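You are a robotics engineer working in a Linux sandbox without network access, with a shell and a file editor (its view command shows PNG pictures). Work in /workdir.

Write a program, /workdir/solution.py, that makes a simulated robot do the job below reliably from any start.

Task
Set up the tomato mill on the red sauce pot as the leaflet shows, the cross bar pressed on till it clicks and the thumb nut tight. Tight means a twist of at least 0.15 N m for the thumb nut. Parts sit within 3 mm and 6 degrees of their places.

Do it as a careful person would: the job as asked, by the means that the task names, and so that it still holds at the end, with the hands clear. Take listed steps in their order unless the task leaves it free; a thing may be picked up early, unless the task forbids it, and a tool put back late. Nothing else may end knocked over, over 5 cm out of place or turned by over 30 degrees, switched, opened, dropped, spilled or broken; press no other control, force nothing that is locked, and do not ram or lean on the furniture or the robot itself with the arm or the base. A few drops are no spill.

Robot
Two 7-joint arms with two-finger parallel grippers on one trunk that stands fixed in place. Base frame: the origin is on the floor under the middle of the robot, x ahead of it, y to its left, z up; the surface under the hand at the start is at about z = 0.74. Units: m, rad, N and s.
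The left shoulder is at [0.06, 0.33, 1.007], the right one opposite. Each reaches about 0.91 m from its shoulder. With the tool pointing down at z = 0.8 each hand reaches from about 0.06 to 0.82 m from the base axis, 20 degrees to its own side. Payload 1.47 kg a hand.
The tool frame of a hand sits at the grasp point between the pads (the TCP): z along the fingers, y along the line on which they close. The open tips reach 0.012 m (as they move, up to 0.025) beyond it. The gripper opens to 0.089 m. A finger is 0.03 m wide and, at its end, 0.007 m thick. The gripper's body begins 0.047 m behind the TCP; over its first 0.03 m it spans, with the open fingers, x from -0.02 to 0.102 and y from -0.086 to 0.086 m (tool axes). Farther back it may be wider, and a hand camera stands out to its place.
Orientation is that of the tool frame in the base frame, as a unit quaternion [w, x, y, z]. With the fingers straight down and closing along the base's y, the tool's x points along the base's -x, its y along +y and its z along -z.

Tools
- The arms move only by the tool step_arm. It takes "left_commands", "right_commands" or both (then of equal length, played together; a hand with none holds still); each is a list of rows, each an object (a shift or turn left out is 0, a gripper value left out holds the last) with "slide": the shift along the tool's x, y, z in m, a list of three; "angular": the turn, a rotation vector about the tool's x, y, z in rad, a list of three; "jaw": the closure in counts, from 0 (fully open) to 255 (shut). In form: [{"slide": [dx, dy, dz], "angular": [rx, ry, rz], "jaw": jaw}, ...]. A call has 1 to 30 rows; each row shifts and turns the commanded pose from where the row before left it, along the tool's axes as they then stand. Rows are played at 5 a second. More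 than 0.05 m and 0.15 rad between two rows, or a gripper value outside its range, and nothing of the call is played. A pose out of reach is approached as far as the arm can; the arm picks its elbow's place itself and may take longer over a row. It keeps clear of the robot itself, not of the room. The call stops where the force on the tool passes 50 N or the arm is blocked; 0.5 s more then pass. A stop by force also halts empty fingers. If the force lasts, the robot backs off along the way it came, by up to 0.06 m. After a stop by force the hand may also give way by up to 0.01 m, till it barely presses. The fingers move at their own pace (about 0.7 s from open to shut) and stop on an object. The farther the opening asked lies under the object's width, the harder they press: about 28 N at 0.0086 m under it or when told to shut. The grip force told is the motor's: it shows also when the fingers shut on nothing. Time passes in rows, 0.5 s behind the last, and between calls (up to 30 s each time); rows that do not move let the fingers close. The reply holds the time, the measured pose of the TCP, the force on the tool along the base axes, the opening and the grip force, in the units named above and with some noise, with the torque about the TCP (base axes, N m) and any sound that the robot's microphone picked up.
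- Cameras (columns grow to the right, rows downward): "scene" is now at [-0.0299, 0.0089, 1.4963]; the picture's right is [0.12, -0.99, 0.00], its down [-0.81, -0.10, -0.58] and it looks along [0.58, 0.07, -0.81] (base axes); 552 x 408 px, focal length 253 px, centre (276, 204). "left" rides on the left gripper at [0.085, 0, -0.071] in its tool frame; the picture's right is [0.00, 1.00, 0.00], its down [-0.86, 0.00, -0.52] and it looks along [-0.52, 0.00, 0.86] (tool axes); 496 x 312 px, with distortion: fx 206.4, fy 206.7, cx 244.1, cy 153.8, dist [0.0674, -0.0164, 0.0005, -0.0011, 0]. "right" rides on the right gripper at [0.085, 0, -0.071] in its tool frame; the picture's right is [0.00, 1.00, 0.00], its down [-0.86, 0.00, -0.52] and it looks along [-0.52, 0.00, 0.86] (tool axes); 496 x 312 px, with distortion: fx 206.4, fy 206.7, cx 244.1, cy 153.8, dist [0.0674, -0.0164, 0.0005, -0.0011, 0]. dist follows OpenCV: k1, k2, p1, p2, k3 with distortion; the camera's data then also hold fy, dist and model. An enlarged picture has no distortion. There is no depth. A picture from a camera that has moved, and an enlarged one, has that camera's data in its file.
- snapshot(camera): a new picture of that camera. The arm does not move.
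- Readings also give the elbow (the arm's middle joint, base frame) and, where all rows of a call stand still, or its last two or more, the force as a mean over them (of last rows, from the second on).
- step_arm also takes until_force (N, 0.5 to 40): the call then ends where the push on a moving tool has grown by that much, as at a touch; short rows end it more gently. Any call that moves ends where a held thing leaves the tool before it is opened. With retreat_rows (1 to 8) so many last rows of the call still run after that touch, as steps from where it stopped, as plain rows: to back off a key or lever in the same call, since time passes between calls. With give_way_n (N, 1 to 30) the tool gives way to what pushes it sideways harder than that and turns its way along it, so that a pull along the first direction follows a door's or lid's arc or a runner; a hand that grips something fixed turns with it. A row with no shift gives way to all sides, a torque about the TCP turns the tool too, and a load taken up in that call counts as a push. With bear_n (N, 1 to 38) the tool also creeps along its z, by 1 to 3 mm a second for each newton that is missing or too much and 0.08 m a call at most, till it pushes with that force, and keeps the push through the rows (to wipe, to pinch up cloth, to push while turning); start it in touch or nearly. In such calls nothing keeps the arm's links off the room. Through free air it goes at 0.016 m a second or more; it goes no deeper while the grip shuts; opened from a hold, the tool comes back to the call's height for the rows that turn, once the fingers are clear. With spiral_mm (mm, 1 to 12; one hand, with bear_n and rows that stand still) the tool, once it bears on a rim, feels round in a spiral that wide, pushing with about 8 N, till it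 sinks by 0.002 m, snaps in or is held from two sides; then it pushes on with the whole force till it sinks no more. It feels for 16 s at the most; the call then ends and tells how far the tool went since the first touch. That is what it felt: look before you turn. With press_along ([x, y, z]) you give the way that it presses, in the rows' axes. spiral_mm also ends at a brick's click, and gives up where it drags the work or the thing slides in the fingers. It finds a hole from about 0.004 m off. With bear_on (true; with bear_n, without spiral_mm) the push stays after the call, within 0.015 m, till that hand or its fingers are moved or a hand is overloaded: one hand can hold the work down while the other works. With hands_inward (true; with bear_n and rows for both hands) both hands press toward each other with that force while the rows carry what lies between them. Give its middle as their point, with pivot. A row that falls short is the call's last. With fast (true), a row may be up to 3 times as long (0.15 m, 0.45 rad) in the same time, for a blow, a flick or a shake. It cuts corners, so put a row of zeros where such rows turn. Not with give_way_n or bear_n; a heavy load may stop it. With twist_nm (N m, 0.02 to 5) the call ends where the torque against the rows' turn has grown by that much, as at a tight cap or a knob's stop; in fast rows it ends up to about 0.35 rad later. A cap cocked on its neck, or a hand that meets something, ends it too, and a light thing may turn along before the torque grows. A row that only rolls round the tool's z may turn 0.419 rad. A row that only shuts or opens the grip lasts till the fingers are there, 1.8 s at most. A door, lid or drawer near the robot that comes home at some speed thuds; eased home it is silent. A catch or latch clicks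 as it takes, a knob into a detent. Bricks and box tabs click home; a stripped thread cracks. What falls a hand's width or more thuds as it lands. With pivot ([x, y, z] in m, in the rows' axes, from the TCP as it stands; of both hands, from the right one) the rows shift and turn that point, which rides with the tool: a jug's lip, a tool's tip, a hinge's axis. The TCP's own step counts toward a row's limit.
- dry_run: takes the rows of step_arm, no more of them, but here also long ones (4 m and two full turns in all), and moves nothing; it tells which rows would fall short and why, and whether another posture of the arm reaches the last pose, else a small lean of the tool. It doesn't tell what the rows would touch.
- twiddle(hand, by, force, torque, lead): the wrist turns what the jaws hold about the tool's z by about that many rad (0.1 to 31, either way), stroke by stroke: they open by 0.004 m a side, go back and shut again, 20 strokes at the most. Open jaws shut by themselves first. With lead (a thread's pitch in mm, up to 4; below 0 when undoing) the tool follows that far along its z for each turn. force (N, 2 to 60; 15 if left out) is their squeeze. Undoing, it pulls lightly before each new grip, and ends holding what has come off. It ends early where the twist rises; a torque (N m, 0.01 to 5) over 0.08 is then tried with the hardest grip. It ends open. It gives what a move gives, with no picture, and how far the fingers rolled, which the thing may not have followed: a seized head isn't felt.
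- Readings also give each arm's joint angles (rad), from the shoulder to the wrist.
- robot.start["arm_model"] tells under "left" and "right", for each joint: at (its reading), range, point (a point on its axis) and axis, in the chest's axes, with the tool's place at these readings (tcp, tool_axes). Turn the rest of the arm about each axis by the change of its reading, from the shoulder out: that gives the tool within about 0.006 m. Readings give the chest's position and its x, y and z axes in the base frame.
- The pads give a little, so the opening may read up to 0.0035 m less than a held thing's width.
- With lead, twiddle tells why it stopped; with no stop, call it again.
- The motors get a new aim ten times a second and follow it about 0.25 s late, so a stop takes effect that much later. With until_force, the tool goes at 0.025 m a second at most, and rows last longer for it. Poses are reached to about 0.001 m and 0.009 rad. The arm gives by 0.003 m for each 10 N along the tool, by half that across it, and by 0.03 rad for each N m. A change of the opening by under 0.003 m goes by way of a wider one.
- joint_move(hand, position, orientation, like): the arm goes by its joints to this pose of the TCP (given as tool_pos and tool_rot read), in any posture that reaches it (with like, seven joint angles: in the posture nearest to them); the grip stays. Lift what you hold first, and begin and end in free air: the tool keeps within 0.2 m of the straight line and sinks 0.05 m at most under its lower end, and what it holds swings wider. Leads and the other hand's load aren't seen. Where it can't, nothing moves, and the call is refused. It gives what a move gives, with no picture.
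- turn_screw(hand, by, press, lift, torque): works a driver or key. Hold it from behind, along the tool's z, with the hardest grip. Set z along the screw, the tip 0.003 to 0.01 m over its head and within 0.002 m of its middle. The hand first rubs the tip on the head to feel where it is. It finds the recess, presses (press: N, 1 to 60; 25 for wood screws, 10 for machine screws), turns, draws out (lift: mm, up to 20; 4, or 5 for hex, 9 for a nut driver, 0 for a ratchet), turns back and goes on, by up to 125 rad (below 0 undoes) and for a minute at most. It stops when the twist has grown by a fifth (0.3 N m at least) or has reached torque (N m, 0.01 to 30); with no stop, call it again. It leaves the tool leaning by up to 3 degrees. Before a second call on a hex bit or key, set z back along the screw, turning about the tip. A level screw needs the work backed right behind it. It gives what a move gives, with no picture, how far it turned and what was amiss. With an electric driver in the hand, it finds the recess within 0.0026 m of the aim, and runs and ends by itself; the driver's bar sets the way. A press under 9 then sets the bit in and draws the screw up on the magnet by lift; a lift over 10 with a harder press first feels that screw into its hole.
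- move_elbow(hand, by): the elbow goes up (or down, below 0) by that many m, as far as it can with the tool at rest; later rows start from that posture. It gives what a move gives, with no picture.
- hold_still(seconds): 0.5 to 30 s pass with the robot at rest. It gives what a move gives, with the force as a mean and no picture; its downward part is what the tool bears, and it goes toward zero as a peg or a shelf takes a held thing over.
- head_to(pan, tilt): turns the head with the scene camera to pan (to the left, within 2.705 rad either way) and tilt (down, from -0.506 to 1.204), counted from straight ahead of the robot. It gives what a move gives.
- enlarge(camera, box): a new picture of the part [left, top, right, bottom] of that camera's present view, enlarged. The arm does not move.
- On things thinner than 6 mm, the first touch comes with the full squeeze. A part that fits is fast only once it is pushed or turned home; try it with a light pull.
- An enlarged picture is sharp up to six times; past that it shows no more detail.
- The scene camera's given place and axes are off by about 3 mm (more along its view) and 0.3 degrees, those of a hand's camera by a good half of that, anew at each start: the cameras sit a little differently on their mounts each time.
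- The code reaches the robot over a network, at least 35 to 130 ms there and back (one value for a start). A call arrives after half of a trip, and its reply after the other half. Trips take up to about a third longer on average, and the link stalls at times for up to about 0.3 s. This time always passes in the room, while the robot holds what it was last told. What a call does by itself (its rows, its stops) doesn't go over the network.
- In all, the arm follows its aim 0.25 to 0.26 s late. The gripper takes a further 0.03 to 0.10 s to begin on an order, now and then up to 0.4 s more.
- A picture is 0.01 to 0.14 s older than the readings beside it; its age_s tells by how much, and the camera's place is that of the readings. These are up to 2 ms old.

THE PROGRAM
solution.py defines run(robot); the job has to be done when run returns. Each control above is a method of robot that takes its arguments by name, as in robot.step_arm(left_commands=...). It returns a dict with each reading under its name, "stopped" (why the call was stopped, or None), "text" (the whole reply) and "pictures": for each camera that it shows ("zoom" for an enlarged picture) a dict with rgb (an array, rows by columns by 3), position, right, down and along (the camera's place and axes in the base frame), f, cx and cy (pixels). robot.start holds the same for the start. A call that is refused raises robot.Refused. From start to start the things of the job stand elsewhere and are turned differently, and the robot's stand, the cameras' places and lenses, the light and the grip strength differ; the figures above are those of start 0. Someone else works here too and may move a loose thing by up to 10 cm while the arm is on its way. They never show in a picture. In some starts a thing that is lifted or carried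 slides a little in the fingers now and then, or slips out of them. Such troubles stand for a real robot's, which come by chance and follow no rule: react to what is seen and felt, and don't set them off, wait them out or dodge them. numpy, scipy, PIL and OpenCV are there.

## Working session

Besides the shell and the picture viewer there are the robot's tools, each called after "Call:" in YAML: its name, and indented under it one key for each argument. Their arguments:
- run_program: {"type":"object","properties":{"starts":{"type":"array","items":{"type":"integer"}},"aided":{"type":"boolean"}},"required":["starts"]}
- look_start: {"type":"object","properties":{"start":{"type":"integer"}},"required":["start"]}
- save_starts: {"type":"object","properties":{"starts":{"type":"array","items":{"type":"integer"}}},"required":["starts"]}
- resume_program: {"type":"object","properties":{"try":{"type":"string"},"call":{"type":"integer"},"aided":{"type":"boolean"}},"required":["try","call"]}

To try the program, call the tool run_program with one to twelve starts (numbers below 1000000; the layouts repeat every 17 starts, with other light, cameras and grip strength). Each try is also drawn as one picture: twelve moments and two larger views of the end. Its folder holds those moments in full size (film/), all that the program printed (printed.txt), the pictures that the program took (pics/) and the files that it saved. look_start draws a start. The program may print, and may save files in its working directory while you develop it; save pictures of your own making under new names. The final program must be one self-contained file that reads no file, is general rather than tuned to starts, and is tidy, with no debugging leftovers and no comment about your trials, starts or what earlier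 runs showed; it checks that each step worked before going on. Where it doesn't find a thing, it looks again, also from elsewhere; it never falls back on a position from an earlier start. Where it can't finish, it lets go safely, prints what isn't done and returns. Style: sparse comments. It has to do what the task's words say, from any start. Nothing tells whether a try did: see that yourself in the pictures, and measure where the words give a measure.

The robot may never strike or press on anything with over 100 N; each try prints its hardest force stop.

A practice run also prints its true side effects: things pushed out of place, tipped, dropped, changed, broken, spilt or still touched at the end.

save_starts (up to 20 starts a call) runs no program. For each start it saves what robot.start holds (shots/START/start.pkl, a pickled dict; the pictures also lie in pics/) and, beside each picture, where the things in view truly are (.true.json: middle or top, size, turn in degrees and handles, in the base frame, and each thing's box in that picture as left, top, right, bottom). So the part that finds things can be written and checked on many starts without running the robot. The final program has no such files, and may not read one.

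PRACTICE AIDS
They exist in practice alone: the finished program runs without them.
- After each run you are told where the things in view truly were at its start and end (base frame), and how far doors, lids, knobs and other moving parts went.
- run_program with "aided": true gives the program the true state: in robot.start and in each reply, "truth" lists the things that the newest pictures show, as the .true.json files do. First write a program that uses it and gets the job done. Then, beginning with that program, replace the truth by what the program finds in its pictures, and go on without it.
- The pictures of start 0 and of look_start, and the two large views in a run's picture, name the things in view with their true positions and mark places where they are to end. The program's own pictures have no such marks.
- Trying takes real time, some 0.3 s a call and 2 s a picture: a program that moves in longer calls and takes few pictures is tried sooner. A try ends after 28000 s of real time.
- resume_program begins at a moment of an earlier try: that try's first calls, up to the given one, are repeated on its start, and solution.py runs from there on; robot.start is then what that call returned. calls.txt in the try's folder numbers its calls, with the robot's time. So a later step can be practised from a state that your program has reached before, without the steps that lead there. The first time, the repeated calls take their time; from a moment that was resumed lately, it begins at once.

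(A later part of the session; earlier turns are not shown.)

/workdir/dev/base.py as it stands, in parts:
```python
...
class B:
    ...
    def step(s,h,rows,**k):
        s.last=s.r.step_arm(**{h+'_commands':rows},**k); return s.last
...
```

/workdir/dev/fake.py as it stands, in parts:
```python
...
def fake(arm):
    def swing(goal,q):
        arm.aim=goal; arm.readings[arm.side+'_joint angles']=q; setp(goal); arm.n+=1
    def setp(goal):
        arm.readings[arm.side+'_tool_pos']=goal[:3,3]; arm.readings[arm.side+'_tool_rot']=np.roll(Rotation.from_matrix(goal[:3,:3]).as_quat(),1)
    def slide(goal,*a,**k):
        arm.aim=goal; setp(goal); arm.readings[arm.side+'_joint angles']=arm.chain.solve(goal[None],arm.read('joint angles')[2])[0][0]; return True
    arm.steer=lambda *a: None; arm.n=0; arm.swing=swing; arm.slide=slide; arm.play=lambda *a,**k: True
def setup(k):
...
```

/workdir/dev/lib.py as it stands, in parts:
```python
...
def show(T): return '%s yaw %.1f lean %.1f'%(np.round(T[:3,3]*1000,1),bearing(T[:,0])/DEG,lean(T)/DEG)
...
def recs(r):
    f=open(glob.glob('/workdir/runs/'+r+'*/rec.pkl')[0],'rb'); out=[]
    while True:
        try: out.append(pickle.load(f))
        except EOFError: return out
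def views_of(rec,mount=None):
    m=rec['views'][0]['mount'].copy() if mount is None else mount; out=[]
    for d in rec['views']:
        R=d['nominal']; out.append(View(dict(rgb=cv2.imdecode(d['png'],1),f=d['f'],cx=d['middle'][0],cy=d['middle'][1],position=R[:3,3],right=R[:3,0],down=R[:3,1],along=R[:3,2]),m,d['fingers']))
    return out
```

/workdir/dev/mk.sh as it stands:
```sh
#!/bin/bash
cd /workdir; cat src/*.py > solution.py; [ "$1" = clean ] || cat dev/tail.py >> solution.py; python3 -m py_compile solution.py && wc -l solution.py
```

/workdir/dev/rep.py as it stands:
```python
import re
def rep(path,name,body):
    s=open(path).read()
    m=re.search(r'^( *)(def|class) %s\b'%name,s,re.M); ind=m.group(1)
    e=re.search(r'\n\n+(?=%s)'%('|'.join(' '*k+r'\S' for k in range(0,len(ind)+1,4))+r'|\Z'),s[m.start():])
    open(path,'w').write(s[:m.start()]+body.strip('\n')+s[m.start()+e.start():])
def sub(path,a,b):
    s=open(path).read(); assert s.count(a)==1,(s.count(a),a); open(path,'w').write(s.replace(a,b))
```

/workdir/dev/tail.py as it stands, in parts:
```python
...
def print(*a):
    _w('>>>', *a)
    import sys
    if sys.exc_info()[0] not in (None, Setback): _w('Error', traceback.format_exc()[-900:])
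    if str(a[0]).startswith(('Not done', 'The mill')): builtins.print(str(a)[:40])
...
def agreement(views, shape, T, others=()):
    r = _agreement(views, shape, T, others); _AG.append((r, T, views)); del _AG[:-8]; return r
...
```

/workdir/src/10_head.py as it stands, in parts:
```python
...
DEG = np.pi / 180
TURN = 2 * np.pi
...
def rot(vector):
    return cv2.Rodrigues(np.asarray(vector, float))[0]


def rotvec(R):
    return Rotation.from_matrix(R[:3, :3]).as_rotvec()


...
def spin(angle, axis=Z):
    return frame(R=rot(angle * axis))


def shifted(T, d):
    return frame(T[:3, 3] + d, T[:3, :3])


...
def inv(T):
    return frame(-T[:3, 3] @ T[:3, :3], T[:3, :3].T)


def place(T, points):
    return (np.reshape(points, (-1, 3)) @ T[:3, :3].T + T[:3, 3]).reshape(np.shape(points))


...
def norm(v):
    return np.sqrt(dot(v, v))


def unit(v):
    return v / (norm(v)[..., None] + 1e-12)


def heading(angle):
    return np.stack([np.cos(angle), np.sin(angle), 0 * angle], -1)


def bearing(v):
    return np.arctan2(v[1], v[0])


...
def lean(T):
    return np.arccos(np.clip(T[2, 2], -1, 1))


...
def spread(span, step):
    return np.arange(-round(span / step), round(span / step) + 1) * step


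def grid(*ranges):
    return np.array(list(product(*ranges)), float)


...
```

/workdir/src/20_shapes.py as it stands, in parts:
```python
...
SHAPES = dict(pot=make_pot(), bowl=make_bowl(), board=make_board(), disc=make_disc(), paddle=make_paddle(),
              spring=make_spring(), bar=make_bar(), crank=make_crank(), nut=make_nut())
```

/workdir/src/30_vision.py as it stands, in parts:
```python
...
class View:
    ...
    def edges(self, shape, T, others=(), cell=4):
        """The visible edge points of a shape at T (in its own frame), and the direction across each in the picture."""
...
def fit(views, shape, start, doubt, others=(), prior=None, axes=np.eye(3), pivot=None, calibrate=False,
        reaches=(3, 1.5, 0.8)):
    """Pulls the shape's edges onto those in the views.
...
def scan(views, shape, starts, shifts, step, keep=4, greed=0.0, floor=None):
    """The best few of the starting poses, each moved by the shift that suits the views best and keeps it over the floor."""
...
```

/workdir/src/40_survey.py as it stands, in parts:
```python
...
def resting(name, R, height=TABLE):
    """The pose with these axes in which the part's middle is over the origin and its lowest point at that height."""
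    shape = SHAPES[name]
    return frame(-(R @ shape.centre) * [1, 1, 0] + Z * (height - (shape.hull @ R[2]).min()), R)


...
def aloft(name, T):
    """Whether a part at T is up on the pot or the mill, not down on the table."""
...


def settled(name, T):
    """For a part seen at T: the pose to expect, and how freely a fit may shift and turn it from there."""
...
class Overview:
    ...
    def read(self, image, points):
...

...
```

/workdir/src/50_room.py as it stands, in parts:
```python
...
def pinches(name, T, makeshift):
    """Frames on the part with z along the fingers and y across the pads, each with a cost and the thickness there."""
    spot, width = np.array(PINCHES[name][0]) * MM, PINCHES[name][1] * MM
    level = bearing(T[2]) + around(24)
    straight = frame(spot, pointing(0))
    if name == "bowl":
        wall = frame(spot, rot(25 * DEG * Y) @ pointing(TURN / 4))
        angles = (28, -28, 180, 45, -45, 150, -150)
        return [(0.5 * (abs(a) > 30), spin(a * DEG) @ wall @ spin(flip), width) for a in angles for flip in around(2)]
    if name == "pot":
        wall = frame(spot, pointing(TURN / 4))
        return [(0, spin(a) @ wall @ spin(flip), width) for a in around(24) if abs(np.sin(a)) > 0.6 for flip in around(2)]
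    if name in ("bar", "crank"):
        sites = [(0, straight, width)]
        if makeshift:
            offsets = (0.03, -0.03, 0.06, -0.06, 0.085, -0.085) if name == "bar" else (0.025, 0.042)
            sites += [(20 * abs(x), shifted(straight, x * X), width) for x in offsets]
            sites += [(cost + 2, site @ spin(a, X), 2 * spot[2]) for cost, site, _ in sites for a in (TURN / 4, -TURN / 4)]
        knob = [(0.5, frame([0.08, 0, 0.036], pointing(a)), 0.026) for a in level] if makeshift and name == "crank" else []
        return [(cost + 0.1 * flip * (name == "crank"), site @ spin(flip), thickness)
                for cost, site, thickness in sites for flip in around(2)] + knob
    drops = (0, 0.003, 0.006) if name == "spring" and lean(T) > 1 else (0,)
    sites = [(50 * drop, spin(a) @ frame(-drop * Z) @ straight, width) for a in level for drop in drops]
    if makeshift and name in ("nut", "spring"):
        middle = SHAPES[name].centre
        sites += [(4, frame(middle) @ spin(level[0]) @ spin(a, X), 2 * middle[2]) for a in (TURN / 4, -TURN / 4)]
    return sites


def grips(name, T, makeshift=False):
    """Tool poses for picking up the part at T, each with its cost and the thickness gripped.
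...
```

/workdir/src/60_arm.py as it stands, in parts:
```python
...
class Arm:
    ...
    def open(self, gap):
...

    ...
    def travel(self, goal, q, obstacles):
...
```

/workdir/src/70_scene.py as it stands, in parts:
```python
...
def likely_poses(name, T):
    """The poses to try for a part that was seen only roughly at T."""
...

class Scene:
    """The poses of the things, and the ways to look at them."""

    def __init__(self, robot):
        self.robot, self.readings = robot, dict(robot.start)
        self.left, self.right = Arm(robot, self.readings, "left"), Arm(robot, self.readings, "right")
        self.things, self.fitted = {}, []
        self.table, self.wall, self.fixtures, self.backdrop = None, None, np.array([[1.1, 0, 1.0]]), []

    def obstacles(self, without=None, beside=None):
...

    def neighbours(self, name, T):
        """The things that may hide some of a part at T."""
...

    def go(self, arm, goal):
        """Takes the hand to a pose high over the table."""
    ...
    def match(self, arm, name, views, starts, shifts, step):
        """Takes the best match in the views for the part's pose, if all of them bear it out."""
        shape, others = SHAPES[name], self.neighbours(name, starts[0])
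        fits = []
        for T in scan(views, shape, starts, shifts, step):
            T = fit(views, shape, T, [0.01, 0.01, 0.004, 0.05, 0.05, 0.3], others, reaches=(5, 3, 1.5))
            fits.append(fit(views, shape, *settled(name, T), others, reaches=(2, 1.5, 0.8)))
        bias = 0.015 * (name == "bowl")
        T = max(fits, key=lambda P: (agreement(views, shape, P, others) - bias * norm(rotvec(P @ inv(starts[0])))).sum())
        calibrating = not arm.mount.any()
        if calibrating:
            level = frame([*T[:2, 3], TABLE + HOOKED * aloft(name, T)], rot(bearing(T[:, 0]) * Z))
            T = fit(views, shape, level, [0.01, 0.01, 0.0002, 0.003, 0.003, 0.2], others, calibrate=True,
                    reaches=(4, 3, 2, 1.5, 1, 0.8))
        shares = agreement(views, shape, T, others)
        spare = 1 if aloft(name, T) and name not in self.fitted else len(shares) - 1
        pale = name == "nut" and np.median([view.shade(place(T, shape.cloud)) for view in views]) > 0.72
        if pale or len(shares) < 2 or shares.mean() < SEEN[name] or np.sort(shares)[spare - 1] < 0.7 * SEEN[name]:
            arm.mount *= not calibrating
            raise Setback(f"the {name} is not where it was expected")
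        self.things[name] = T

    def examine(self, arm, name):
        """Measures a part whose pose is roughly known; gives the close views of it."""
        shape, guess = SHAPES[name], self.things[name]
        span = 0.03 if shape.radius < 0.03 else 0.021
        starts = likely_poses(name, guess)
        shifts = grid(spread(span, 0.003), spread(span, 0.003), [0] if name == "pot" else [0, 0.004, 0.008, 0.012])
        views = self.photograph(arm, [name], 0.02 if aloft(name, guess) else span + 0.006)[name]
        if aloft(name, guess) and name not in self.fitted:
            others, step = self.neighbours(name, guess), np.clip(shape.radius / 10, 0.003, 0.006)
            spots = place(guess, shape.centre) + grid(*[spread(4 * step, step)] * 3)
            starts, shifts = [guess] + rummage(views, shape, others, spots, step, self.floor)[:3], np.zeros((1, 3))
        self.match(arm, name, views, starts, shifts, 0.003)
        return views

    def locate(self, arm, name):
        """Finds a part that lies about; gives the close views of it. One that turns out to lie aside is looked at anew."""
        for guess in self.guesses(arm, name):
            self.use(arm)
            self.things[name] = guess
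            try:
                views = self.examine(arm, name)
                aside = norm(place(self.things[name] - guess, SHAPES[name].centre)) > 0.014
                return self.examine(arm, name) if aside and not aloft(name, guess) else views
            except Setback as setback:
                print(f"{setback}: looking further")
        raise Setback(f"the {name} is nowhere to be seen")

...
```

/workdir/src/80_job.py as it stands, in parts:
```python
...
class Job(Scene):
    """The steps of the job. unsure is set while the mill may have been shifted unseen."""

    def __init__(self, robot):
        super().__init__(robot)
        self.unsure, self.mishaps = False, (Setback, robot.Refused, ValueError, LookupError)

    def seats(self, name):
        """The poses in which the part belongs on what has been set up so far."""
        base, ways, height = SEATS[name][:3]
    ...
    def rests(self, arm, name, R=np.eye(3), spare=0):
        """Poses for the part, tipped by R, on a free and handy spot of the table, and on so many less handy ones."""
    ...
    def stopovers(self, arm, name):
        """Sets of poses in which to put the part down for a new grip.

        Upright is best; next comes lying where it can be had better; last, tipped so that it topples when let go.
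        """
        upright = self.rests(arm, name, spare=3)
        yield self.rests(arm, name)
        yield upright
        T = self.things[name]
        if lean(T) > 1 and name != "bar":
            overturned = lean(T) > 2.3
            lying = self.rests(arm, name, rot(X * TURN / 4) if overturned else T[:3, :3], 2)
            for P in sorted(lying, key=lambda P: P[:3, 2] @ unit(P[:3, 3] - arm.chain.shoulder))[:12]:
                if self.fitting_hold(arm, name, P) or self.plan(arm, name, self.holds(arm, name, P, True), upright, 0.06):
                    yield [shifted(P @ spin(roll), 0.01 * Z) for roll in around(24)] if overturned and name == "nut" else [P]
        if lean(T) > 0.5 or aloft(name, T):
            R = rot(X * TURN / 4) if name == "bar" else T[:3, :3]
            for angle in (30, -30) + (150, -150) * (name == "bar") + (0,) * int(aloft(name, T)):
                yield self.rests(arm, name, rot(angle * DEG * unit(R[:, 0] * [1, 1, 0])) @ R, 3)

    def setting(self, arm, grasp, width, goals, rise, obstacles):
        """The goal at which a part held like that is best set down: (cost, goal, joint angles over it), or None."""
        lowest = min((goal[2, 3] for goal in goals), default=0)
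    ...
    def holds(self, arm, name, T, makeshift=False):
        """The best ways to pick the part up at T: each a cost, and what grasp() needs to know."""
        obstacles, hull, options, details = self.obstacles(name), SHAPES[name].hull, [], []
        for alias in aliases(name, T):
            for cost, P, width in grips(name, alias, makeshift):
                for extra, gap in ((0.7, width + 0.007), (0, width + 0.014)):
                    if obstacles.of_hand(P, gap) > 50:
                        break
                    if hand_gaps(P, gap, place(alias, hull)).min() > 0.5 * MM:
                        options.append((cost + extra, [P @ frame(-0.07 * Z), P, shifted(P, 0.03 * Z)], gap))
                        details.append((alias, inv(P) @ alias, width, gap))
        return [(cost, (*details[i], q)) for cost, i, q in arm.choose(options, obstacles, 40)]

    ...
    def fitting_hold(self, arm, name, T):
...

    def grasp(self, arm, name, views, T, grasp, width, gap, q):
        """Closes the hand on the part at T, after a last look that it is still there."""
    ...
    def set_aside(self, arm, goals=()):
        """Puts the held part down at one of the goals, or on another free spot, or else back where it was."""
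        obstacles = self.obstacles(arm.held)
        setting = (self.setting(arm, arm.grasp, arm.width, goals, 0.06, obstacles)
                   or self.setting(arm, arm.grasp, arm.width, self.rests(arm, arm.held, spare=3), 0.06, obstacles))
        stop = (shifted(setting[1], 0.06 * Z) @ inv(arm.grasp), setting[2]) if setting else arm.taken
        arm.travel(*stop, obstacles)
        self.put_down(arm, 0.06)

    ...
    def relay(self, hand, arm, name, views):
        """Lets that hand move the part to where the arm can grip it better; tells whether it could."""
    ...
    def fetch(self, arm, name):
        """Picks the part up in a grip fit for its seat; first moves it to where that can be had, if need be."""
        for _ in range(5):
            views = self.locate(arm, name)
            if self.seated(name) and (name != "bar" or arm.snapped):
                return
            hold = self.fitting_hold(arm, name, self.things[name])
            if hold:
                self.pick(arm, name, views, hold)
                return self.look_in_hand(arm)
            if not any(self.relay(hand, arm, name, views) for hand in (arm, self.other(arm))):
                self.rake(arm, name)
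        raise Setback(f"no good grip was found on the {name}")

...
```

View /tmp/a.png

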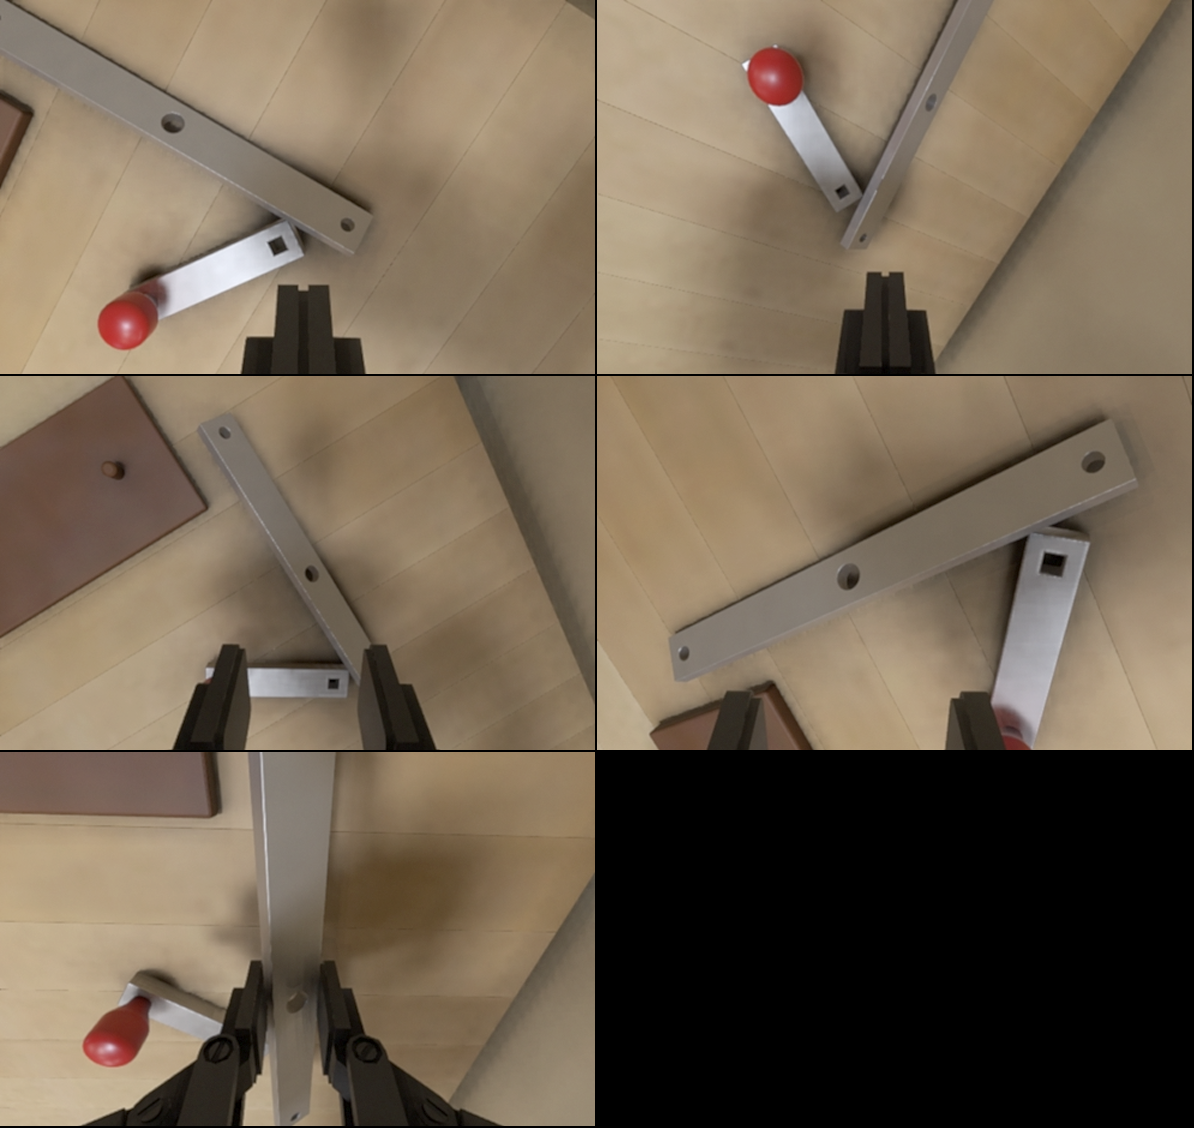

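```bash
cd /workdir; cp -r src /tmp/src_bak4; export OMP_NUM_THREADS=1 OPENBLAS_NUM_THREADS=1; sed -n 20,109p src/10_head.py | grep -A4 -E "def (spin|pointing|nudge|spread|lean)"; cat > /tmp/r.py <<'E'
exec(open('/workdir/dev/lib.py').read())
def rolled(name,T,roll):
    sh=SHAPES[name]
    return shifted(resting(name,T[:3,:3]@rot(roll*X)),place(T,sh.centre)*[1,1,0])
for run in ['040_start242','040_start243','040_start244','040_start245']:
  R=recs(run)
  for i,r in enumerate(R):
    if r['kind']!='match' or r['name'] not in('bar','crank') or aloft(r['name'],r['T']): continue
    V=views_of(r); name=r['name']; sh=SHAPES[name]; T0=r['T']; oth=[(SHAPES[n],P) for n,P in r['things'].items() if n!=name and norm((P-T0)[:2,3])<0.25]
    out=[]; t=time.process_time()
    for roll in (30,-30,60,-60):
        T=fit(V,sh,rolled(name,T0,roll*DEG),[0.01,0.01,0.004,0.2,0.2,0.3],oth,reaches=(5,3,1.5))
        T=fit(V,sh,*settled(name,T),oth,reaches=(2,1.5,0.8))
        out.append('%.2f l%.0f'%(agreement(V,sh,T,oth).mean(),lean(T)/DEG))
    print(run[-3:],i,name,'true',r['truth'][name]['tilt'],'%.2f l%.0f'%(agreement(V,sh,T0,oth).mean(),lean(T0)/DEG),out,'%.1f'%(time.process_time()-t))
E
python3 /tmp/r.py
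```

```text
def spin(angle, axis=Z):
    return frame(R=rot(angle * axis))


def shifted(T, d):
--
def nudge(T, way, turn):
    """The move that shifts the pose T that way and turns it about its own upright."""
    return frame(T[:3, 3] + way, rot(turn * Z)) @ frame(-T[:3, 3])


--
def lean(T):
    return np.arccos(np.clip(T[2, 2], -1, 1))


def around(count):
--
def spread(span, step):
    return np.arange(-round(span / step), round(span / step) + 1) * step


def grid(*ranges):
--
def pointing(yaw, tilt=0.0):
    """Tool axes with the camera side towards yaw, and the fingers down but leaning that way by tilt."""
    return rot(yaw * Z) @ rot((np.pi - tilt) * Y) @ rot(np.pi * Z)


242 34 bar true 0 0.81 l0 ['0.51 l29', '0.81 l0', '0.44 l45', '0.75 l1'] 0.3
242 36 bar true 32 0.60 l5 ['0.59 l5', '0.39 l33', '0.18 l46', '0.44 l44'] 0.3
242 37 bar true 32 0.60 l11 ['0.48 l44', '0.53 l21', '0.32 l40', '0.58 l54'] 0.3
242 39 bar true 32 0.33 l7 ['0.25 l27', '0.60 l33', '0.35 l55', '0.44 l53'] 0.3
242 41 bar true 32 0.37 l14 ['0.42 l54', '0.41 l23', '0.25 l88', '0.46 l34'] 0.3
242 42 bar true 32 0.45 l0 ['0.24 l33', '0.48 l33', '0.47 l53', '0.37 l64'] 0.3
242 43 bar true 32 0.43 l11 ['0.50 l53', '0.52 l32', '0.24 l62', '0.52 l32'] 0.3
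242 44 bar true 32 0.36 l8 ['0.38 l53', '0.36 l27', '0.18 l62', '0.19 l42'] 0.3
242 49 bar true 32 0.59 l0 ['0.69 l30', '0.62 l6', '0.73 l36', '0.46 l43'] 0.3
242 61 bar true 30 0.37 l0 ['0.75 l31', '0.43 l7', '0.47 l52', '0.40 l61'] 0.3
242 63 bar true 30 0.39 l0 ['0.73 l31', '0.51 l31', '0.38 l67', '0.32 l50'] 0.3
242 64 bar true 30 0.44 l17 ['0.47 l52', '0.54 l31', '0.17 l85', '0.53 l31'] 0.3
242 65 bar true 30 0.47 l11 ['0.46 l52', '0.54 l30', '0.39 l67', '0.53 l33'] 0.3
242 66 bar true 30 0.56 l1 ['0.75 l32', '0.47 l6', '0.47 l52', '0.40 l61'] 0.3
242 78 bar true 32 0.35 l0 ['0.74 l33', '0.33 l18', '0.28 l68', '0.33 l55'] 0.3
242 80 bar true 32 0.37 l12 ['0.42 l54', '0.47 l32', '0.21 l77', '0.46 l33'] 0.3
242 81 bar true 32 0.45 l7 ['0.48 l53', '0.54 l33', '0.41 l65', '0.34 l42'] 0.3
242 82 bar true 32 0.37 l0 ['0.75 l33', '0.43 l0', '0.47 l53', '0.36 l55'] 0.3
242 83 bar true 32 0.53 l1 ['0.75 l33', '0.40 l4', '0.34 l60', '0.27 l64'] 0.3
243 39 bar true 0 0.93 l0 ['0.53 l41', '0.53 l22', '0.55 l41', '0.44 l46'] 0.4
243 41 bar true 0 0.91 l0 ['0.53 l15', '0.57 l22', '0.55 l41', '0.50 l46'] 0.3
243 43 bar true 0 0.77 l0 ['0.47 l22', '0.77 l0', '0.43 l41', '0.25 l52'] 0.3
243 51 crank true 0 0.72 l0 ['0.18 l18', '0.23 l28', '0.18 l82', '0.26 l73'] 0.3
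244 40 bar true 0 0.78 l0 ['0.46 l32', '0.78 l0', '0.39 l35', '0.48 l55'] 0.3
244 41 bar true 0 0.90 l0 ['0.90 l0', '0.90 l0', '0.60 l37', '0.60 l46'] 0.3
244 42 bar true 0 0.84 l0 ['0.84 l0', '0.84 l0', '0.49 l38', '0.42 l43'] 0.3
244 44 bar true 0 0.74 l0 ['0.75 l0', '0.75 l0', '0.44 l48', '0.58 l36'] 0.3
244 52 crank true 0 0.74 l0 ['0.16 l0', '0.15 l23', '0.21 l76', '0.25 l82'] 0.3
244 53 crank true 0 0.59 l0 ['0.24 l15', '0.25 l12', '0.27 l83', '0.28 l81'] 0.3
245 38 bar true 0 0.88 l0 ['0.49 l23', '0.88 l0', '0.43 l47', '0.31 l57'] 0.3
245 46 crank true 0 0.65 l0 ['0.23 l0', '0.17 l18', '0.16 l75', '0.20 l85'] 0.3
245 48 crank true 0 0.68 l0 ['0.24 l17', '0.23 l30', '0.18 l79', '0.20 l68'] 0.3
```

```bash
cd /workdir; export OMP_NUM_THREADS=1 OPENBLAS_NUM_THREADS=1; cat > /tmp/n.py <<'E'
exec(open('/workdir/dev/lib.py').read())
def err(n,T,tr):
    t=tr[n]; y=t['yaw']*DEG; c=np.array(t['centre'],float); m=place(T,SHAPES[n].centre)
    if n=='bowl': y+=TURN/4; c-=0.052*heading(y); m=place(T,0.04*Z)
    if n=='crank': c-=0.041*heading(y); m=place(T,0.02*Z)
    return np.round((m-c)[:2]*1000,1)
for k in range(240,252):
  R=recs('040_start%d'%k); seen=set()
  for i,r in enumerate(R):
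    if r['kind']!='match' or aloft(r['name'],r['T']) or r['name'] in seen or r['name'] in ('pot','bowl'): continue
    name=r['name']; seen.add(name); V=views_of(r); th=dict(r['things']); th[name]=r['T']; hull=cKDTree(place(r['T'],SHAPES[name].hull))
    line='%d %s head%s: '%(k,name,err(name,r['guess'],r['truth']))
    for o,T in th.items():
        sh=SHAPES[o]
        if o==name or o in r['fitted'] or o=='pot' or hull.query(place(T,sh.hull))[0].min()>0.03: continue
        oth=[(SHAPES[n],P) for n,P in th.items() if n!=o and norm((P-T)[:2,3])<0.3]; t=time.process_time()
        P=fit(V,sh,T,[0.006,0.006,0.0002,0.003,0.003,0.03],oth,reaches=(12,8,4,2,1))
        Q=fit(V,sh,scan(V,sh,[T],grid(spread(0.01,0.002),spread(0.01,0.002),[0]),0.002,1)[0],[0.006,0.006,0.0002,0.003,0.003,0.03],oth,prior=T)
        line+='\n      %s %s %.2f -> fit %s %.2f  scan %s %.2f %.1fs'%(o,err(o,T,r['truth']),agreement(V,sh,T,oth).mean(),err(o,P,r['truth']),agreement(V,sh,P,oth).mean(),err(o,Q,r['truth']),agreement(V,sh,Q,oth).mean(),time.process_time()-t)
    if '\n' in line: print(line)
E
python3 /tmp/n.py
```

```text
240 paddle head[10.1 -3.5]: 
      board [14.1 -2.8] 0.14 -> fit [ 1.8 -1.7] 0.62  scan [ 1.8 -1.7] 0.61 0.2s
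      bar [ 7.4 -2.8] 0.17 -> fit [13.5  0.1] 0.82  scan [0.6 0. ] 0.72 0.1s
240 spring head[16.7 -3.1]: 
      board [14.1 -2.8] 0.01 -> fit [ 4.4 -3.1] 0.42  scan [ 4.5 -2.7] 0.55 0.2s
241 paddle head[-8.   2.9]: 
      board [-7.4  1.4] 0.05 -> fit [ 1.3 -0.2] 0.60  scan [ 1.2 -0.2] 0.60 0.2s
      bar [-7.   2.2] 0.53 -> fit [-0.5 -0.2] 0.89  scan [-0.5 -0.2] 0.89 0.1s
241 spring head[-6.8 -0.3]: 
      board [-7.4  1.4] 0.12 -> fit [-0.4 -1.5] 0.59  scan [-0.5 -1.5] 0.59 0.2s
242 paddle head[-1.1  2. ]: 
      bar [-2.   0.9] 0.20 -> fit [ 0.2 -0.4] 0.82  scan [ 0.2 -0.4] 0.82 0.1s
242 bar head[-2.   0.9]: 
      crank [-2.3  1. ] 0.20 -> fit [ 0.6 -0.1] 0.60  scan [ 0.7 -0.1] 0.60 0.1s
243 paddle head[5.3 1.3]: 
      bar [-1.3  6.8] 0.13 -> fit [0.1 0.2] 0.78  scan [0.1 0.2] 0.78 0.1s
243 crank head[4.5 2.4]: 
      board [3.6 2.8] 0.10 -> fit [ 0.7 -0.7] 0.78  scan [ 0.6 -0.7] 0.78 0.1s
244 paddle head[ 15.1 -12.7]: 
      board [ 17.9 -10.4] 0.01 -> fit [ 2.6 -3.2] 0.41  scan [  8.  -19.2] 0.10 0.2s
245 paddle head[ 7.7 -2.2]: 
      bar [ 8.7 -1.4] 0.08 -> fit [8.9 1.9] 0.74  scan [8.9 1.9] 0.74 0.1s
246 paddle head[-5.8  7.1]: 
      board [-5.4  8.3] 0.02 -> fit [-0.1  0.9] 0.57  scan [-0.1  0.9] 0.57 0.2s
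246 spring head[-4.4 10.2]: 
      board [-5.4  8.3] 0.06 -> fit [-0.5  0.7] 0.59  scan [-0.7  0.7] 0.59 0.2s
      bar [-2.4  8.2] 0.04 -> fit [ 0.  -0.3] 0.79  scan [-0.1 -0.3] 0.79 0.2s
247 paddle head[-0.2  0.5]: 
      board [-0.1  0.4] 0.43 -> fit [ 0.8 -0.1] 0.61  scan [ 0.9 -0.1] 0.62 0.3s
      bar [0.1 0. ] 0.55 -> fit [1.  0.6] 0.66  scan [1.  0.6] 0.66 0.2s
247 nut head[0.9 1. ]: 
      board [-0.1  0.4] 0.44 -> fit [ 1.9 -0.6] 0.58  scan [0.7 0.2] 0.58 0.2s
248 paddle head[-3.8 -4.5]: 
      board [-3.1 -4.6] 0.08 -> fit [0.3 0.4] 0.72  scan [0.3 0.4] 0.72 0.1s
249 paddle head[4.8 1.7]: 
      board [6.4 0.9] 0.19 -> fit [ 1.2 -0.5] 0.60  scan [ 1.1 -0.6] 0.60 0.1s
249 spring head[7.4 0.5]: 
      board [6.4 0.9] 0.01 -> fit [ 0.5 -0.3] 0.75  scan [ 0.4 -0.8] 0.72 0.1s
250 paddle head[-3.  -2.7]: 
      board [-5.8 -2. ] 0.11 -> fit [-0.1  0.4] 0.56  scan [-0.1  0.4] 0.56 0.2s
250 spring head[-6.2 -2.4]: 
      bar [-5.5 -1.9] 0.14 -> fit [-0.3  0.2] 0.82  scan [-0.3  0.2] 0.81 0.2s
251 spring head[ 9.2 -8.2]: 
      board [-3.7 -3.2] 0.30 -> fit [-0.1  0.3] 0.60  scan [-0.1  0.3] 0.59 0.2s
```

```bash
cd /workdir; export OMP_NUM_THREADS=1 OPENBLAS_NUM_THREADS=1; cat > /tmp/r.py <<'E'
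exec(open('/workdir/dev/lib.py').read())
def rolled(name,T,roll):
    sh=SHAPES[name]
    return shifted(resting(name,T[:3,:3]@rot(roll*X)),place(T,sh.centre)*[1,1,0])
for run in ['040_start242','040_start244']:
  R=recs(run)
  for i,r in enumerate(R):
    if r['kind']!='match' or r['name'] not in('bar',) or aloft(r['name'],r['T']): continue
    V=views_of(r); name=r['name']; sh=SHAPES[name]; T0=r['T']; oth=[(SHAPES[n],P) for n,P in r['things'].items() if n!=name and norm((P-T0)[:2,3])<0.25]
    out=[]; t=time.process_time()
    starts=[shifted(resting(name,rot(bearing(T0[:,0])*Z+y*Z)@rot(a*X)),place(T0,sh.centre)*[1,1,0]) for a in np.array([-60,-40,-20,20,40,60])*DEG for y in spread(0.03,0.015)]
    for T in scan(V,sh,starts,grid(spread(.02,.002),spread(.02,.002),[0]),0.002,4):
        T=fit(V,sh,T,[0.01,0.01,0.004,0.2,0.2,0.3],oth,reaches=(5,3,1.5))
        T=fit(V,sh,*settled(name,T),oth,reaches=(2,1.5,0.8))
        out.append('%.2f l%.0f'%(agreement(V,sh,T,oth).mean(),lean(T)/DEG))
    print(run[-3:],i,name,'true',r['truth'][name]['tilt'],'%.2f l%.0f'%(agreement(V,sh,T0,oth).mean(),lean(T0)/DEG),out,'%.1f'%(time.process_time()-t))
E
python3 /tmp/r.py
```

```text
242 34 bar true 0 0.81 l0 ['0.81 l0', '0.81 l0', '0.81 l0', '0.81 l0'] 0.5
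242 36 bar true 32 0.60 l5 ['0.52 l31', '0.51 l30', '0.34 l0', '0.43 l0'] 0.4
242 37 bar true 32 0.60 l11 ['0.50 l25', '0.60 l19', '0.71 l31', '0.80 l34'] 0.5
242 39 bar true 32 0.33 l7 ['0.75 l33', '0.75 l33', '0.75 l33', '0.75 l33'] 0.5
242 41 bar true 32 0.37 l14 ['0.72 l33', '0.72 l33', '0.72 l33', '0.72 l33'] 0.6
242 42 bar true 32 0.45 l0 ['0.35 l16', '0.65 l33', '0.63 l33', '0.64 l33'] 0.6
242 43 bar true 32 0.43 l11 ['0.76 l33', '0.76 l33', '0.76 l33', '0.53 l32'] 0.5
242 44 bar true 32 0.36 l8 ['0.23 l29', '0.60 l33', '0.59 l33', '0.47 l32'] 0.6
242 49 bar true 32 0.59 l0 ['0.69 l30', '0.73 l36', '0.69 l30', '0.69 l30'] 0.5
242 61 bar true 30 0.37 l0 ['0.75 l31', '0.75 l31', '0.75 l31', '0.75 l31'] 0.7
242 63 bar true 30 0.39 l0 ['0.73 l31', '0.73 l31', '0.73 l31', '0.74 l31'] 0.6
242 64 bar true 30 0.44 l17 ['0.75 l32', '0.75 l32', '0.74 l32', '0.75 l32'] 0.5
242 65 bar true 30 0.47 l11 ['0.72 l32', '0.72 l32', '0.35 l32', '0.54 l31'] 0.5
242 66 bar true 30 0.56 l1 ['0.75 l32', '0.75 l32', '0.75 l32', '0.75 l32'] 0.5
242 78 bar true 32 0.35 l0 ['0.74 l33', '0.74 l33', '0.74 l33', '0.51 l33'] 0.5
242 80 bar true 32 0.37 l12 ['0.72 l33', '0.72 l33', '0.72 l33', '0.72 l33'] 0.5
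242 81 bar true 32 0.45 l7 ['0.73 l33', '0.73 l33', '0.71 l33', '0.73 l33'] 0.4
242 82 bar true 32 0.37 l0 ['0.75 l33', '0.75 l33', '0.75 l33', '0.75 l33'] 0.5
242 83 bar true 32 0.53 l1 ['0.75 l33', '0.75 l33', '0.75 l33', '0.75 l33'] 0.5
244 40 bar true 0 0.78 l0 ['0.78 l0', '0.78 l0', '0.50 l30', '0.78 l0'] 0.5
244 41 bar true 0 0.90 l0 ['0.90 l0', '0.90 l0', '0.90 l0', '0.90 l0'] 0.5
244 42 bar true 0 0.84 l0 ['0.84 l0', '0.84 l0', '0.84 l0', '0.84 l0'] 0.5
244 44 bar true 0 0.74 l0 ['0.75 l0', '0.75 l0', '0.75 l0', '0.74 l0'] 0.5
```

```bash
cd /workdir; export OMP_NUM_THREADS=1 OPENBLAS_NUM_THREADS=1; python3 - <<'E'
exec(open('dev/rep.py').read())
p='src/70_scene.py'
sub(p,'''class Scene:
''','''def propped(T):
    """The poses near T in which the bar leans on something with one of its long edges."""
    turns = [rot((bearing(T[:, 0]) + yaw) * Z) @ rot(roll * DEG * X) for yaw in spread(0.03, 0.015) for roll in spread(60, 20)]
    return [shifted(resting("bar", R), place(T, SHAPES["bar"].centre) * [1, 1, 0]) for R in turns]


def candidates(name, views, starts, shifts, step, others):
    """The best matches of a part in the views, each pulled onto the edges."""
    shape, doubt = SHAPES[name], [0.01, 0.01, 0.004, 0.05, 0.05, 0.3]
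    rough = [fit(views, shape, T, doubt, others, reaches=(5, 3, 1.5)) for T in scan(views, shape, starts, shifts, step)]
    return [fit(views, shape, *settled(name, T), others, reaches=(2, 1.5, 0.8)) for T in rough]


class Scene:
''')
sub(p,'''        fits = []
        for T in scan(views, shape, starts, shifts, step):
            T = fit(views, shape, T, [0.01, 0.01, 0.004, 0.05, 0.05, 0.3], others, reaches=(5, 3, 1.5))
            fits.append(fit(views, shape, *settled(name, T), others, reaches=(2, 1.5, 0.8)))
''','''        fits = candidates(name, views, starts, shifts, step, others)
        if name == "bar" and not aloft(name, fits[0]):
            fits += candidates(name, views, propped(fits[0]), grid(spread(0.02, 0.002), spread(0.02, 0.002), [0]), 0.002, others)
''')
sub(p,'''        self.match(arm, name, views, starts, shifts, 0.003)
        return views
''','''        self.match(arm, name, views, starts, shifts, 0.003)
        self.correct_neighbours(name, views)
        return views

    def correct_neighbours(self, name, views):
        """Corrects the rough poses of the things that lie next to a part, as far as the views of it show them."""
        part = cKDTree(place(self.things[name], SHAPES[name].hull))
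        for other, T in self.things.items():
            shape, others = SHAPES[other], self.neighbours(other, T)
            if other not in (name, "pot", *self.fitted) and part.query(place(T, shape.hull))[0].min() < 0.04:
                P = fit(views, shape, T, [0.006, 0.006, 0.0002, 0.003, 0.003, 0.03], others, reaches=(12, 8, 4, 2, 1))
                before, after = (agreement(views, shape, pose, others).mean() for pose in (T, P))
                if after > max(0.4, before + 0.15):
                    self.things[other] = P
''')
p='src/50_room.py'
sub(p,'''            sites += [(cost + 2, site @ spin(a, X), 2 * spot[2]) for cost, site, _ in sites for a in (TURN / 4, -TURN / 4)]
''','''            roll = np.arctan2(T[2, 1], T[2, 2])
            sites += [(cost + 2, site @ spin(a, X), abs(np.cos(a)) * width + abs(np.sin(a)) * 2 * spot[2])
                      for cost, site, _ in sites for a in (TURN / 4, -TURN / 4, roll)]
''')
p='src/80_job.py'
sub(p,'''        if lean(T) > 0.5 or aloft(name, T):
            R = rot(X * TURN / 4) if name == "bar" else T[:3, :3]
            for angle in (30, -30) + (150, -150) * (name == "bar") + (0,) * int(aloft(name, T)):
                yield self.rests(arm, name, rot(angle * DEG * unit(R[:, 0] * [1, 1, 0])) @ R, 3)
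''','''        if lean(T) > 0.5 or aloft(name, T):
            R = rot(X * TURN / 4) if name == "bar" else T[:3, :3]
            for angle in (30, -30) + (150, -150) * (name == "bar"):
                yield self.rests(arm, name, rot(angle * DEG * unit(R[:, 0] * [1, 1, 0])) @ R, 3)
        if lean(T) > 0.1 or aloft(name, T):
            yield self.rests(arm, name, T[:3, :3], 3)
''')
sub(p,'''        Upright is best; next comes lying where it can be had better; last, tipped so that it topples when let go.
''','''        Upright is best; next comes lying where it can be had better; then tipped so that it topples; last, just as it is.
''')
sub(p,'''        obstacles = self.obstacles(arm.held)
        setting = (self.setting(arm, arm.grasp, arm.width, goals, 0.06, obstacles)
                   or self.setting(arm, arm.grasp, arm.width, self.rests(arm, arm.held, spare=3), 0.06, obstacles))
        stop = (shifted(setting[1], 0.06 * Z) @ inv(arm.grasp), setting[2]) if setting else arm.taken
        arm.travel(*stop, obstacles)
''','''        obstacles, stop = self.obstacles(arm.held), arm.taken
        for poses in (goals, self.rests(arm, arm.held, spare=3)):
            setting = self.setting(arm, arm.grasp, arm.width, [shifted(T, 0.004 * Z) for T in poses], 0.056, obstacles)
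            if setting:
                stop = shifted(setting[1], 0.056 * Z) @ inv(arm.grasp), setting[2]
                break
        arm.travel(*stop, obstacles)
''')
E
cat > /tmp/t.py <<'E'
exec(open('/workdir/dev/fake.py').read())
for roll in (32,-32,148,-148,60,12):
    T=shifted(resting('bar',rot(0.3*Z)@rot(roll*DEG*X)),np.array([.5,-.3,0]))
    print(roll,sorted({(round(abs((T@s)[2,1]),2),round(w*1000,1)) for c,s,w in pinches('bar',T,True)}),len(grips('bar',T)),len(grips('bar',T,True)))
R=recs('040_start242')
for i in (37,39,42,49,61,83,34):
    r=R[i]; V=views_of(r); j=setup(242%17); j.things=dict(r['things']); j.fitted=r['fitted']; j.right.mount=V[0].mount
    g=r['guess']; j.match(j.right,'bar',V,likely_poses('bar',g),grid(spread(.021,.003),spread(.021,.003),[0,.004,.008,.012]),0.003); T=j.things['bar']
    print(i,show(T),agreement(V,SHAPES['bar'],T).round(2),bool(j.fitting_hold(j.right,'bar',T)),end=' ')
    t=time.process_time(); print(j.relay(j.right,j.right,'bar',V),show(j.things['bar']),'%.0f'%(time.process_time()-t))
E
python3 /tmp/t.py
```

```text
32 [(np.float64(0.53), 24.0), (np.float64(0.85), np.float64(8.0)), (np.float64(0.9), np.float64(24.6))] 0 0
-32 [(np.float64(0.53), 24.0), (np.float64(0.85), np.float64(8.0)), (np.float64(0.9), np.float64(24.6))] 0 0
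148 [(np.float64(0.53), 24.0), (np.float64(0.85), np.float64(8.0)), (np.float64(0.9), np.float64(24.6))] 0 0
-148 [(np.float64(0.53), 24.0), (np.float64(0.85), np.float64(8.0)), (np.float64(0.9), np.float64(24.6))] 0 0
60 [(np.float64(0.5), np.float64(8.0)), (np.float64(0.87), np.float64(18.9)), (np.float64(0.87), 24.0)] 0 0
12 [(np.float64(0.21), 24.0), (np.float64(0.41), np.float64(25.1)), (np.float64(0.98), np.float64(8.0))] 0 0
37 [ 519.4 -382.   743.4] yaw -178.9 lean 10.7 [0.81 0.39] False True [ 384. -169.  740.] yaw 180.0 lean 0.0 3
39 [ 519.  -376.2  745.7] yaw -179.1 lean 33.0 [0.65 0.85] False False [ 519.  -376.2  745.7] yaw -179.1 lean 33.0 0
42 [ 519.  -376.2  746.2] yaw 0.9 lean 33.1 [0.6  0.85] False False [ 519.  -376.2  746.2] yaw 0.9 lean 33.1 0
49 [ 518.9 -376.9  746.5] yaw 1.1 lean 35.6 [0.66 0.8 ] False False [ 518.9 -376.9  746.5] yaw 1.1 lean 35.6 0
61 [ 520.3 -377.2  745.4] yaw 0.8 lean 31.4 [0.67 0.83] False False [ 520.3 -377.2  745.4] yaw 0.8 lean 31.4 0
83 [ 521.6 -376.   745.7] yaw 0.6 lean 33.1 [0.64 0.86] False False [ 521.6 -376.   745.7] yaw 0.6 lean 33.1 0
34 [ 526.9 -424.4  739.9] yaw 165.6 lean 0.0 [0.92 0.69] True True [ 384. -169.  740.] yaw -180.0 lean 0.0 4
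```

```bash
cd /workdir; export OMP_NUM_THREADS=1 OPENBLAS_NUM_THREADS=1; python3 - <<'E'
exec(open('dev/rep.py').read())
p='src/50_room.py'
sub(p,"roll = np.arctan2(T[2, 1], T[2, 2])","roll = -np.arctan2(T[2, 1], T[2, 2])")
p='src/70_scene.py'
rep(p,'candidates','''
def best_match(name, views, starts, shifts, step, others):
    """The pose, near one of the shifted starts, that the views bear out best."""
    shape, bias, fits = SHAPES[name], 0.015 * (name == "bowl"), []
    for T in scan(views, shape, starts, shifts, step):
        T = fit(views, shape, T, [0.01, 0.01, 0.004, 0.05, 0.05, 0.3], others, reaches=(5, 3, 1.5))
        fits.append(fit(views, shape, *settled(name, T), others, reaches=(2, 1.5, 0.8)))
    return max(fits, key=lambda P: (agreement(views, shape, P, others) - bias * norm(rotvec(P @ inv(starts[0])))).sum())
''')
sub(p,'''        fits = candidates(name, views, starts, shifts, step, others)
        if name == "bar" and not aloft(name, fits[0]):
            fits += candidates(name, views, propped(fits[0]), grid(spread(0.02, 0.002), spread(0.02, 0.002), [0]), 0.002, others)
        bias = 0.015 * (name == "bowl")
        T = max(fits, key=lambda P: (agreement(views, shape, P, others) - bias * norm(rotvec(P @ inv(starts[0])))).sum())
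''','''        T = best_match(name, views, starts, shifts, step, others)
        if name == "bar" and not aloft(name, T):
            rival = best_match(name, views, propped(T), grid(spread(0.02, 0.002), spread(0.02, 0.002), [0]), 0.002, others)
            T = max(T, rival, key=lambda P: agreement(views, shape, P, others).mean() + 0.02 * (P is T))
''')
E
python3 /tmp/t.py
```

```text
32 [(np.float64(0.0), np.float64(24.6)), (np.float64(0.53), 24.0), (np.float64(0.85), np.float64(8.0))] 0 126
-32 [(np.float64(0.0), np.float64(24.6)), (np.float64(0.53), 24.0), (np.float64(0.85), np.float64(8.0))] 0 126
148 [(np.float64(0.0), np.float64(24.6)), (np.float64(0.53), 24.0), (np.float64(0.85), np.float64(8.0))] 0 126
-148 [(np.float64(0.0), np.float64(24.6)), (np.float64(0.53), 24.0), (np.float64(0.85), np.float64(8.0))] 0 126
60 [(np.float64(0.0), np.float64(18.9)), (np.float64(0.5), np.float64(8.0)), (np.float64(0.87), 24.0)] 0 126
12 [(np.float64(0.0), np.float64(25.1)), (np.float64(0.21), 24.0), (np.float64(0.98), np.float64(8.0))] 0 126
37 [ 519.4 -382.   743.4] yaw -178.9 lean 10.7 [0.81 0.39] False True [ 384. -169.  740.] yaw 180.0 lean 0.0 3
39 [ 519.  -376.2  745.7] yaw -179.1 lean 33.0 [0.65 0.85] False True [ 384.  -169.   746.6] yaw -134.1 lean 33.0 12
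42 [ 548.3 -380.2  740. ] yaw 0.8 lean 0.0 [0.4 0.5] True True [ 384. -169.  740.] yaw 45.0 lean 0.0 3
49 [ 518.9 -376.9  746.5] yaw 1.1 lean 35.6 [0.66 0.8 ] False True [ 384.  -169.   747.3] yaw 46.1 lean 35.6 12
61 [ 520.3 -377.2  745.4] yaw 0.8 lean 31.4 [0.67 0.83] False True [ 384.  -169.   746.4] yaw 45.8 lean 31.4 12
83 [ 521.6 -376.   745.7] yaw 0.6 lean 33.1 [0.64 0.86] False True [ 384.  -169.   746.6] yaw 45.6 lean 33.1 11
34 [ 526.9 -424.4  739.9] yaw 165.6 lean 0.0 [0.92 0.69] True True [ 384. -169.  740.] yaw 180.0 lean 0.0 3
```

```bash
cd /workdir; export OMP_NUM_THREADS=1 OPENBLAS_NUM_THREADS=1; python3 - <<'E'
exec(open('dev/rep.py').read())
p='src/70_scene.py'
sub(p,"for roll in spread(60, 20)]","for roll in (30, -30, 55, -55)]")
sub(p,"grid(spread(0.02, 0.002), spread(0.02, 0.002), [0]), 0.002, others)","grid(spread(0.03, 0.002), spread(0.03, 0.002), [0]), 0.002, others)")
E
sed -i 's/for i in (37,39,42,49,61,83,34)/for i in (36,37,39,41,42,43,44,49,64,65,34)/; s/^    t=time.process_time(); print(j.relay.*/    print()/' /tmp/t.py; python3 /tmp/t.py | tail -11
```

```text
36 [ 444.2 -385.8  752.2] yaw -179.1 lean 4.7 [0.46 0.74] False 
37 [ 519.3 -377.1  745.3] yaw -179.1 lean 34.3 [0.79 0.82] False 
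39 [ 519.  -376.2  745.7] yaw -179.1 lean 33.0 [0.65 0.85] False 
41 [ 519.1 -376.1  746. ] yaw 0.8 lean 33.0 [0.6  0.84] False 
42 [ 519.  -376.2  746.2] yaw 0.9 lean 33.1 [0.61 0.85] False 
43 [ 519.  -376.3  745.6] yaw 1.0 lean 32.8 [0.66 0.86] False 
44 [ 542.2 -375.8  745.7] yaw 1.0 lean 32.8 [0.52 0.68] False 
49 [ 518.9 -377.1  746. ] yaw 1.1 lean 29.9 [0.63 0.76] False 
64 [ 520.3 -377.2  745.8] yaw 0.7 lean 31.6 [0.66 0.84] False 
65 [ 520.2 -377.2  746. ] yaw 0.8 lean 31.5 [0.6  0.84] False 
34 [ 526.9 -424.4  739.9] yaw 165.6 lean 0.0 [0.92 0.69] True 
```

```bash
cd /workdir; python3 - <<'E'
exec(open('dev/rep.py').read())
p='src/80_job.py'
sub(p,'''    """The steps of the job. unsure is set while the mill may have been shifted unseen."""''','''    """The steps of the job. unsure is set while the mill may have been shifted unseen; setbacks counts those of this step."""''')
sub(p,"self.unsure, self.mishaps = False, (Setback","self.unsure, self.setbacks, self.mishaps = False, 0, (Setback")
sub(p,'''        """The best ways to pick the part up at T: each a cost, and what grasp() needs to know."""''','''        """The best ways to pick the part up at T: each a cost, and what grasp() needs to know. Setbacks shuffle them a bit."""''')
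sub(p,'''                        options.append((cost + extra, [P''','''                        extra += np.random.uniform(0, 0.6 * self.setbacks)
                        options.append((cost + extra, [P''')
sub(p,'''        for _ in range(5):
            try:
                step(*arguments)
                return True
            except self.mishaps as mishap:
                print(f"setback: {mishap}")
''','''        self.setbacks = 0
        while self.setbacks < 6:
            try:
                step(*arguments)
                return True
            except self.mishaps as mishap:
                print(f"setback: {mishap}")
                self.setbacks += 1
''')
E
dev/mk.sh
```

```text
2103 solution.py
```

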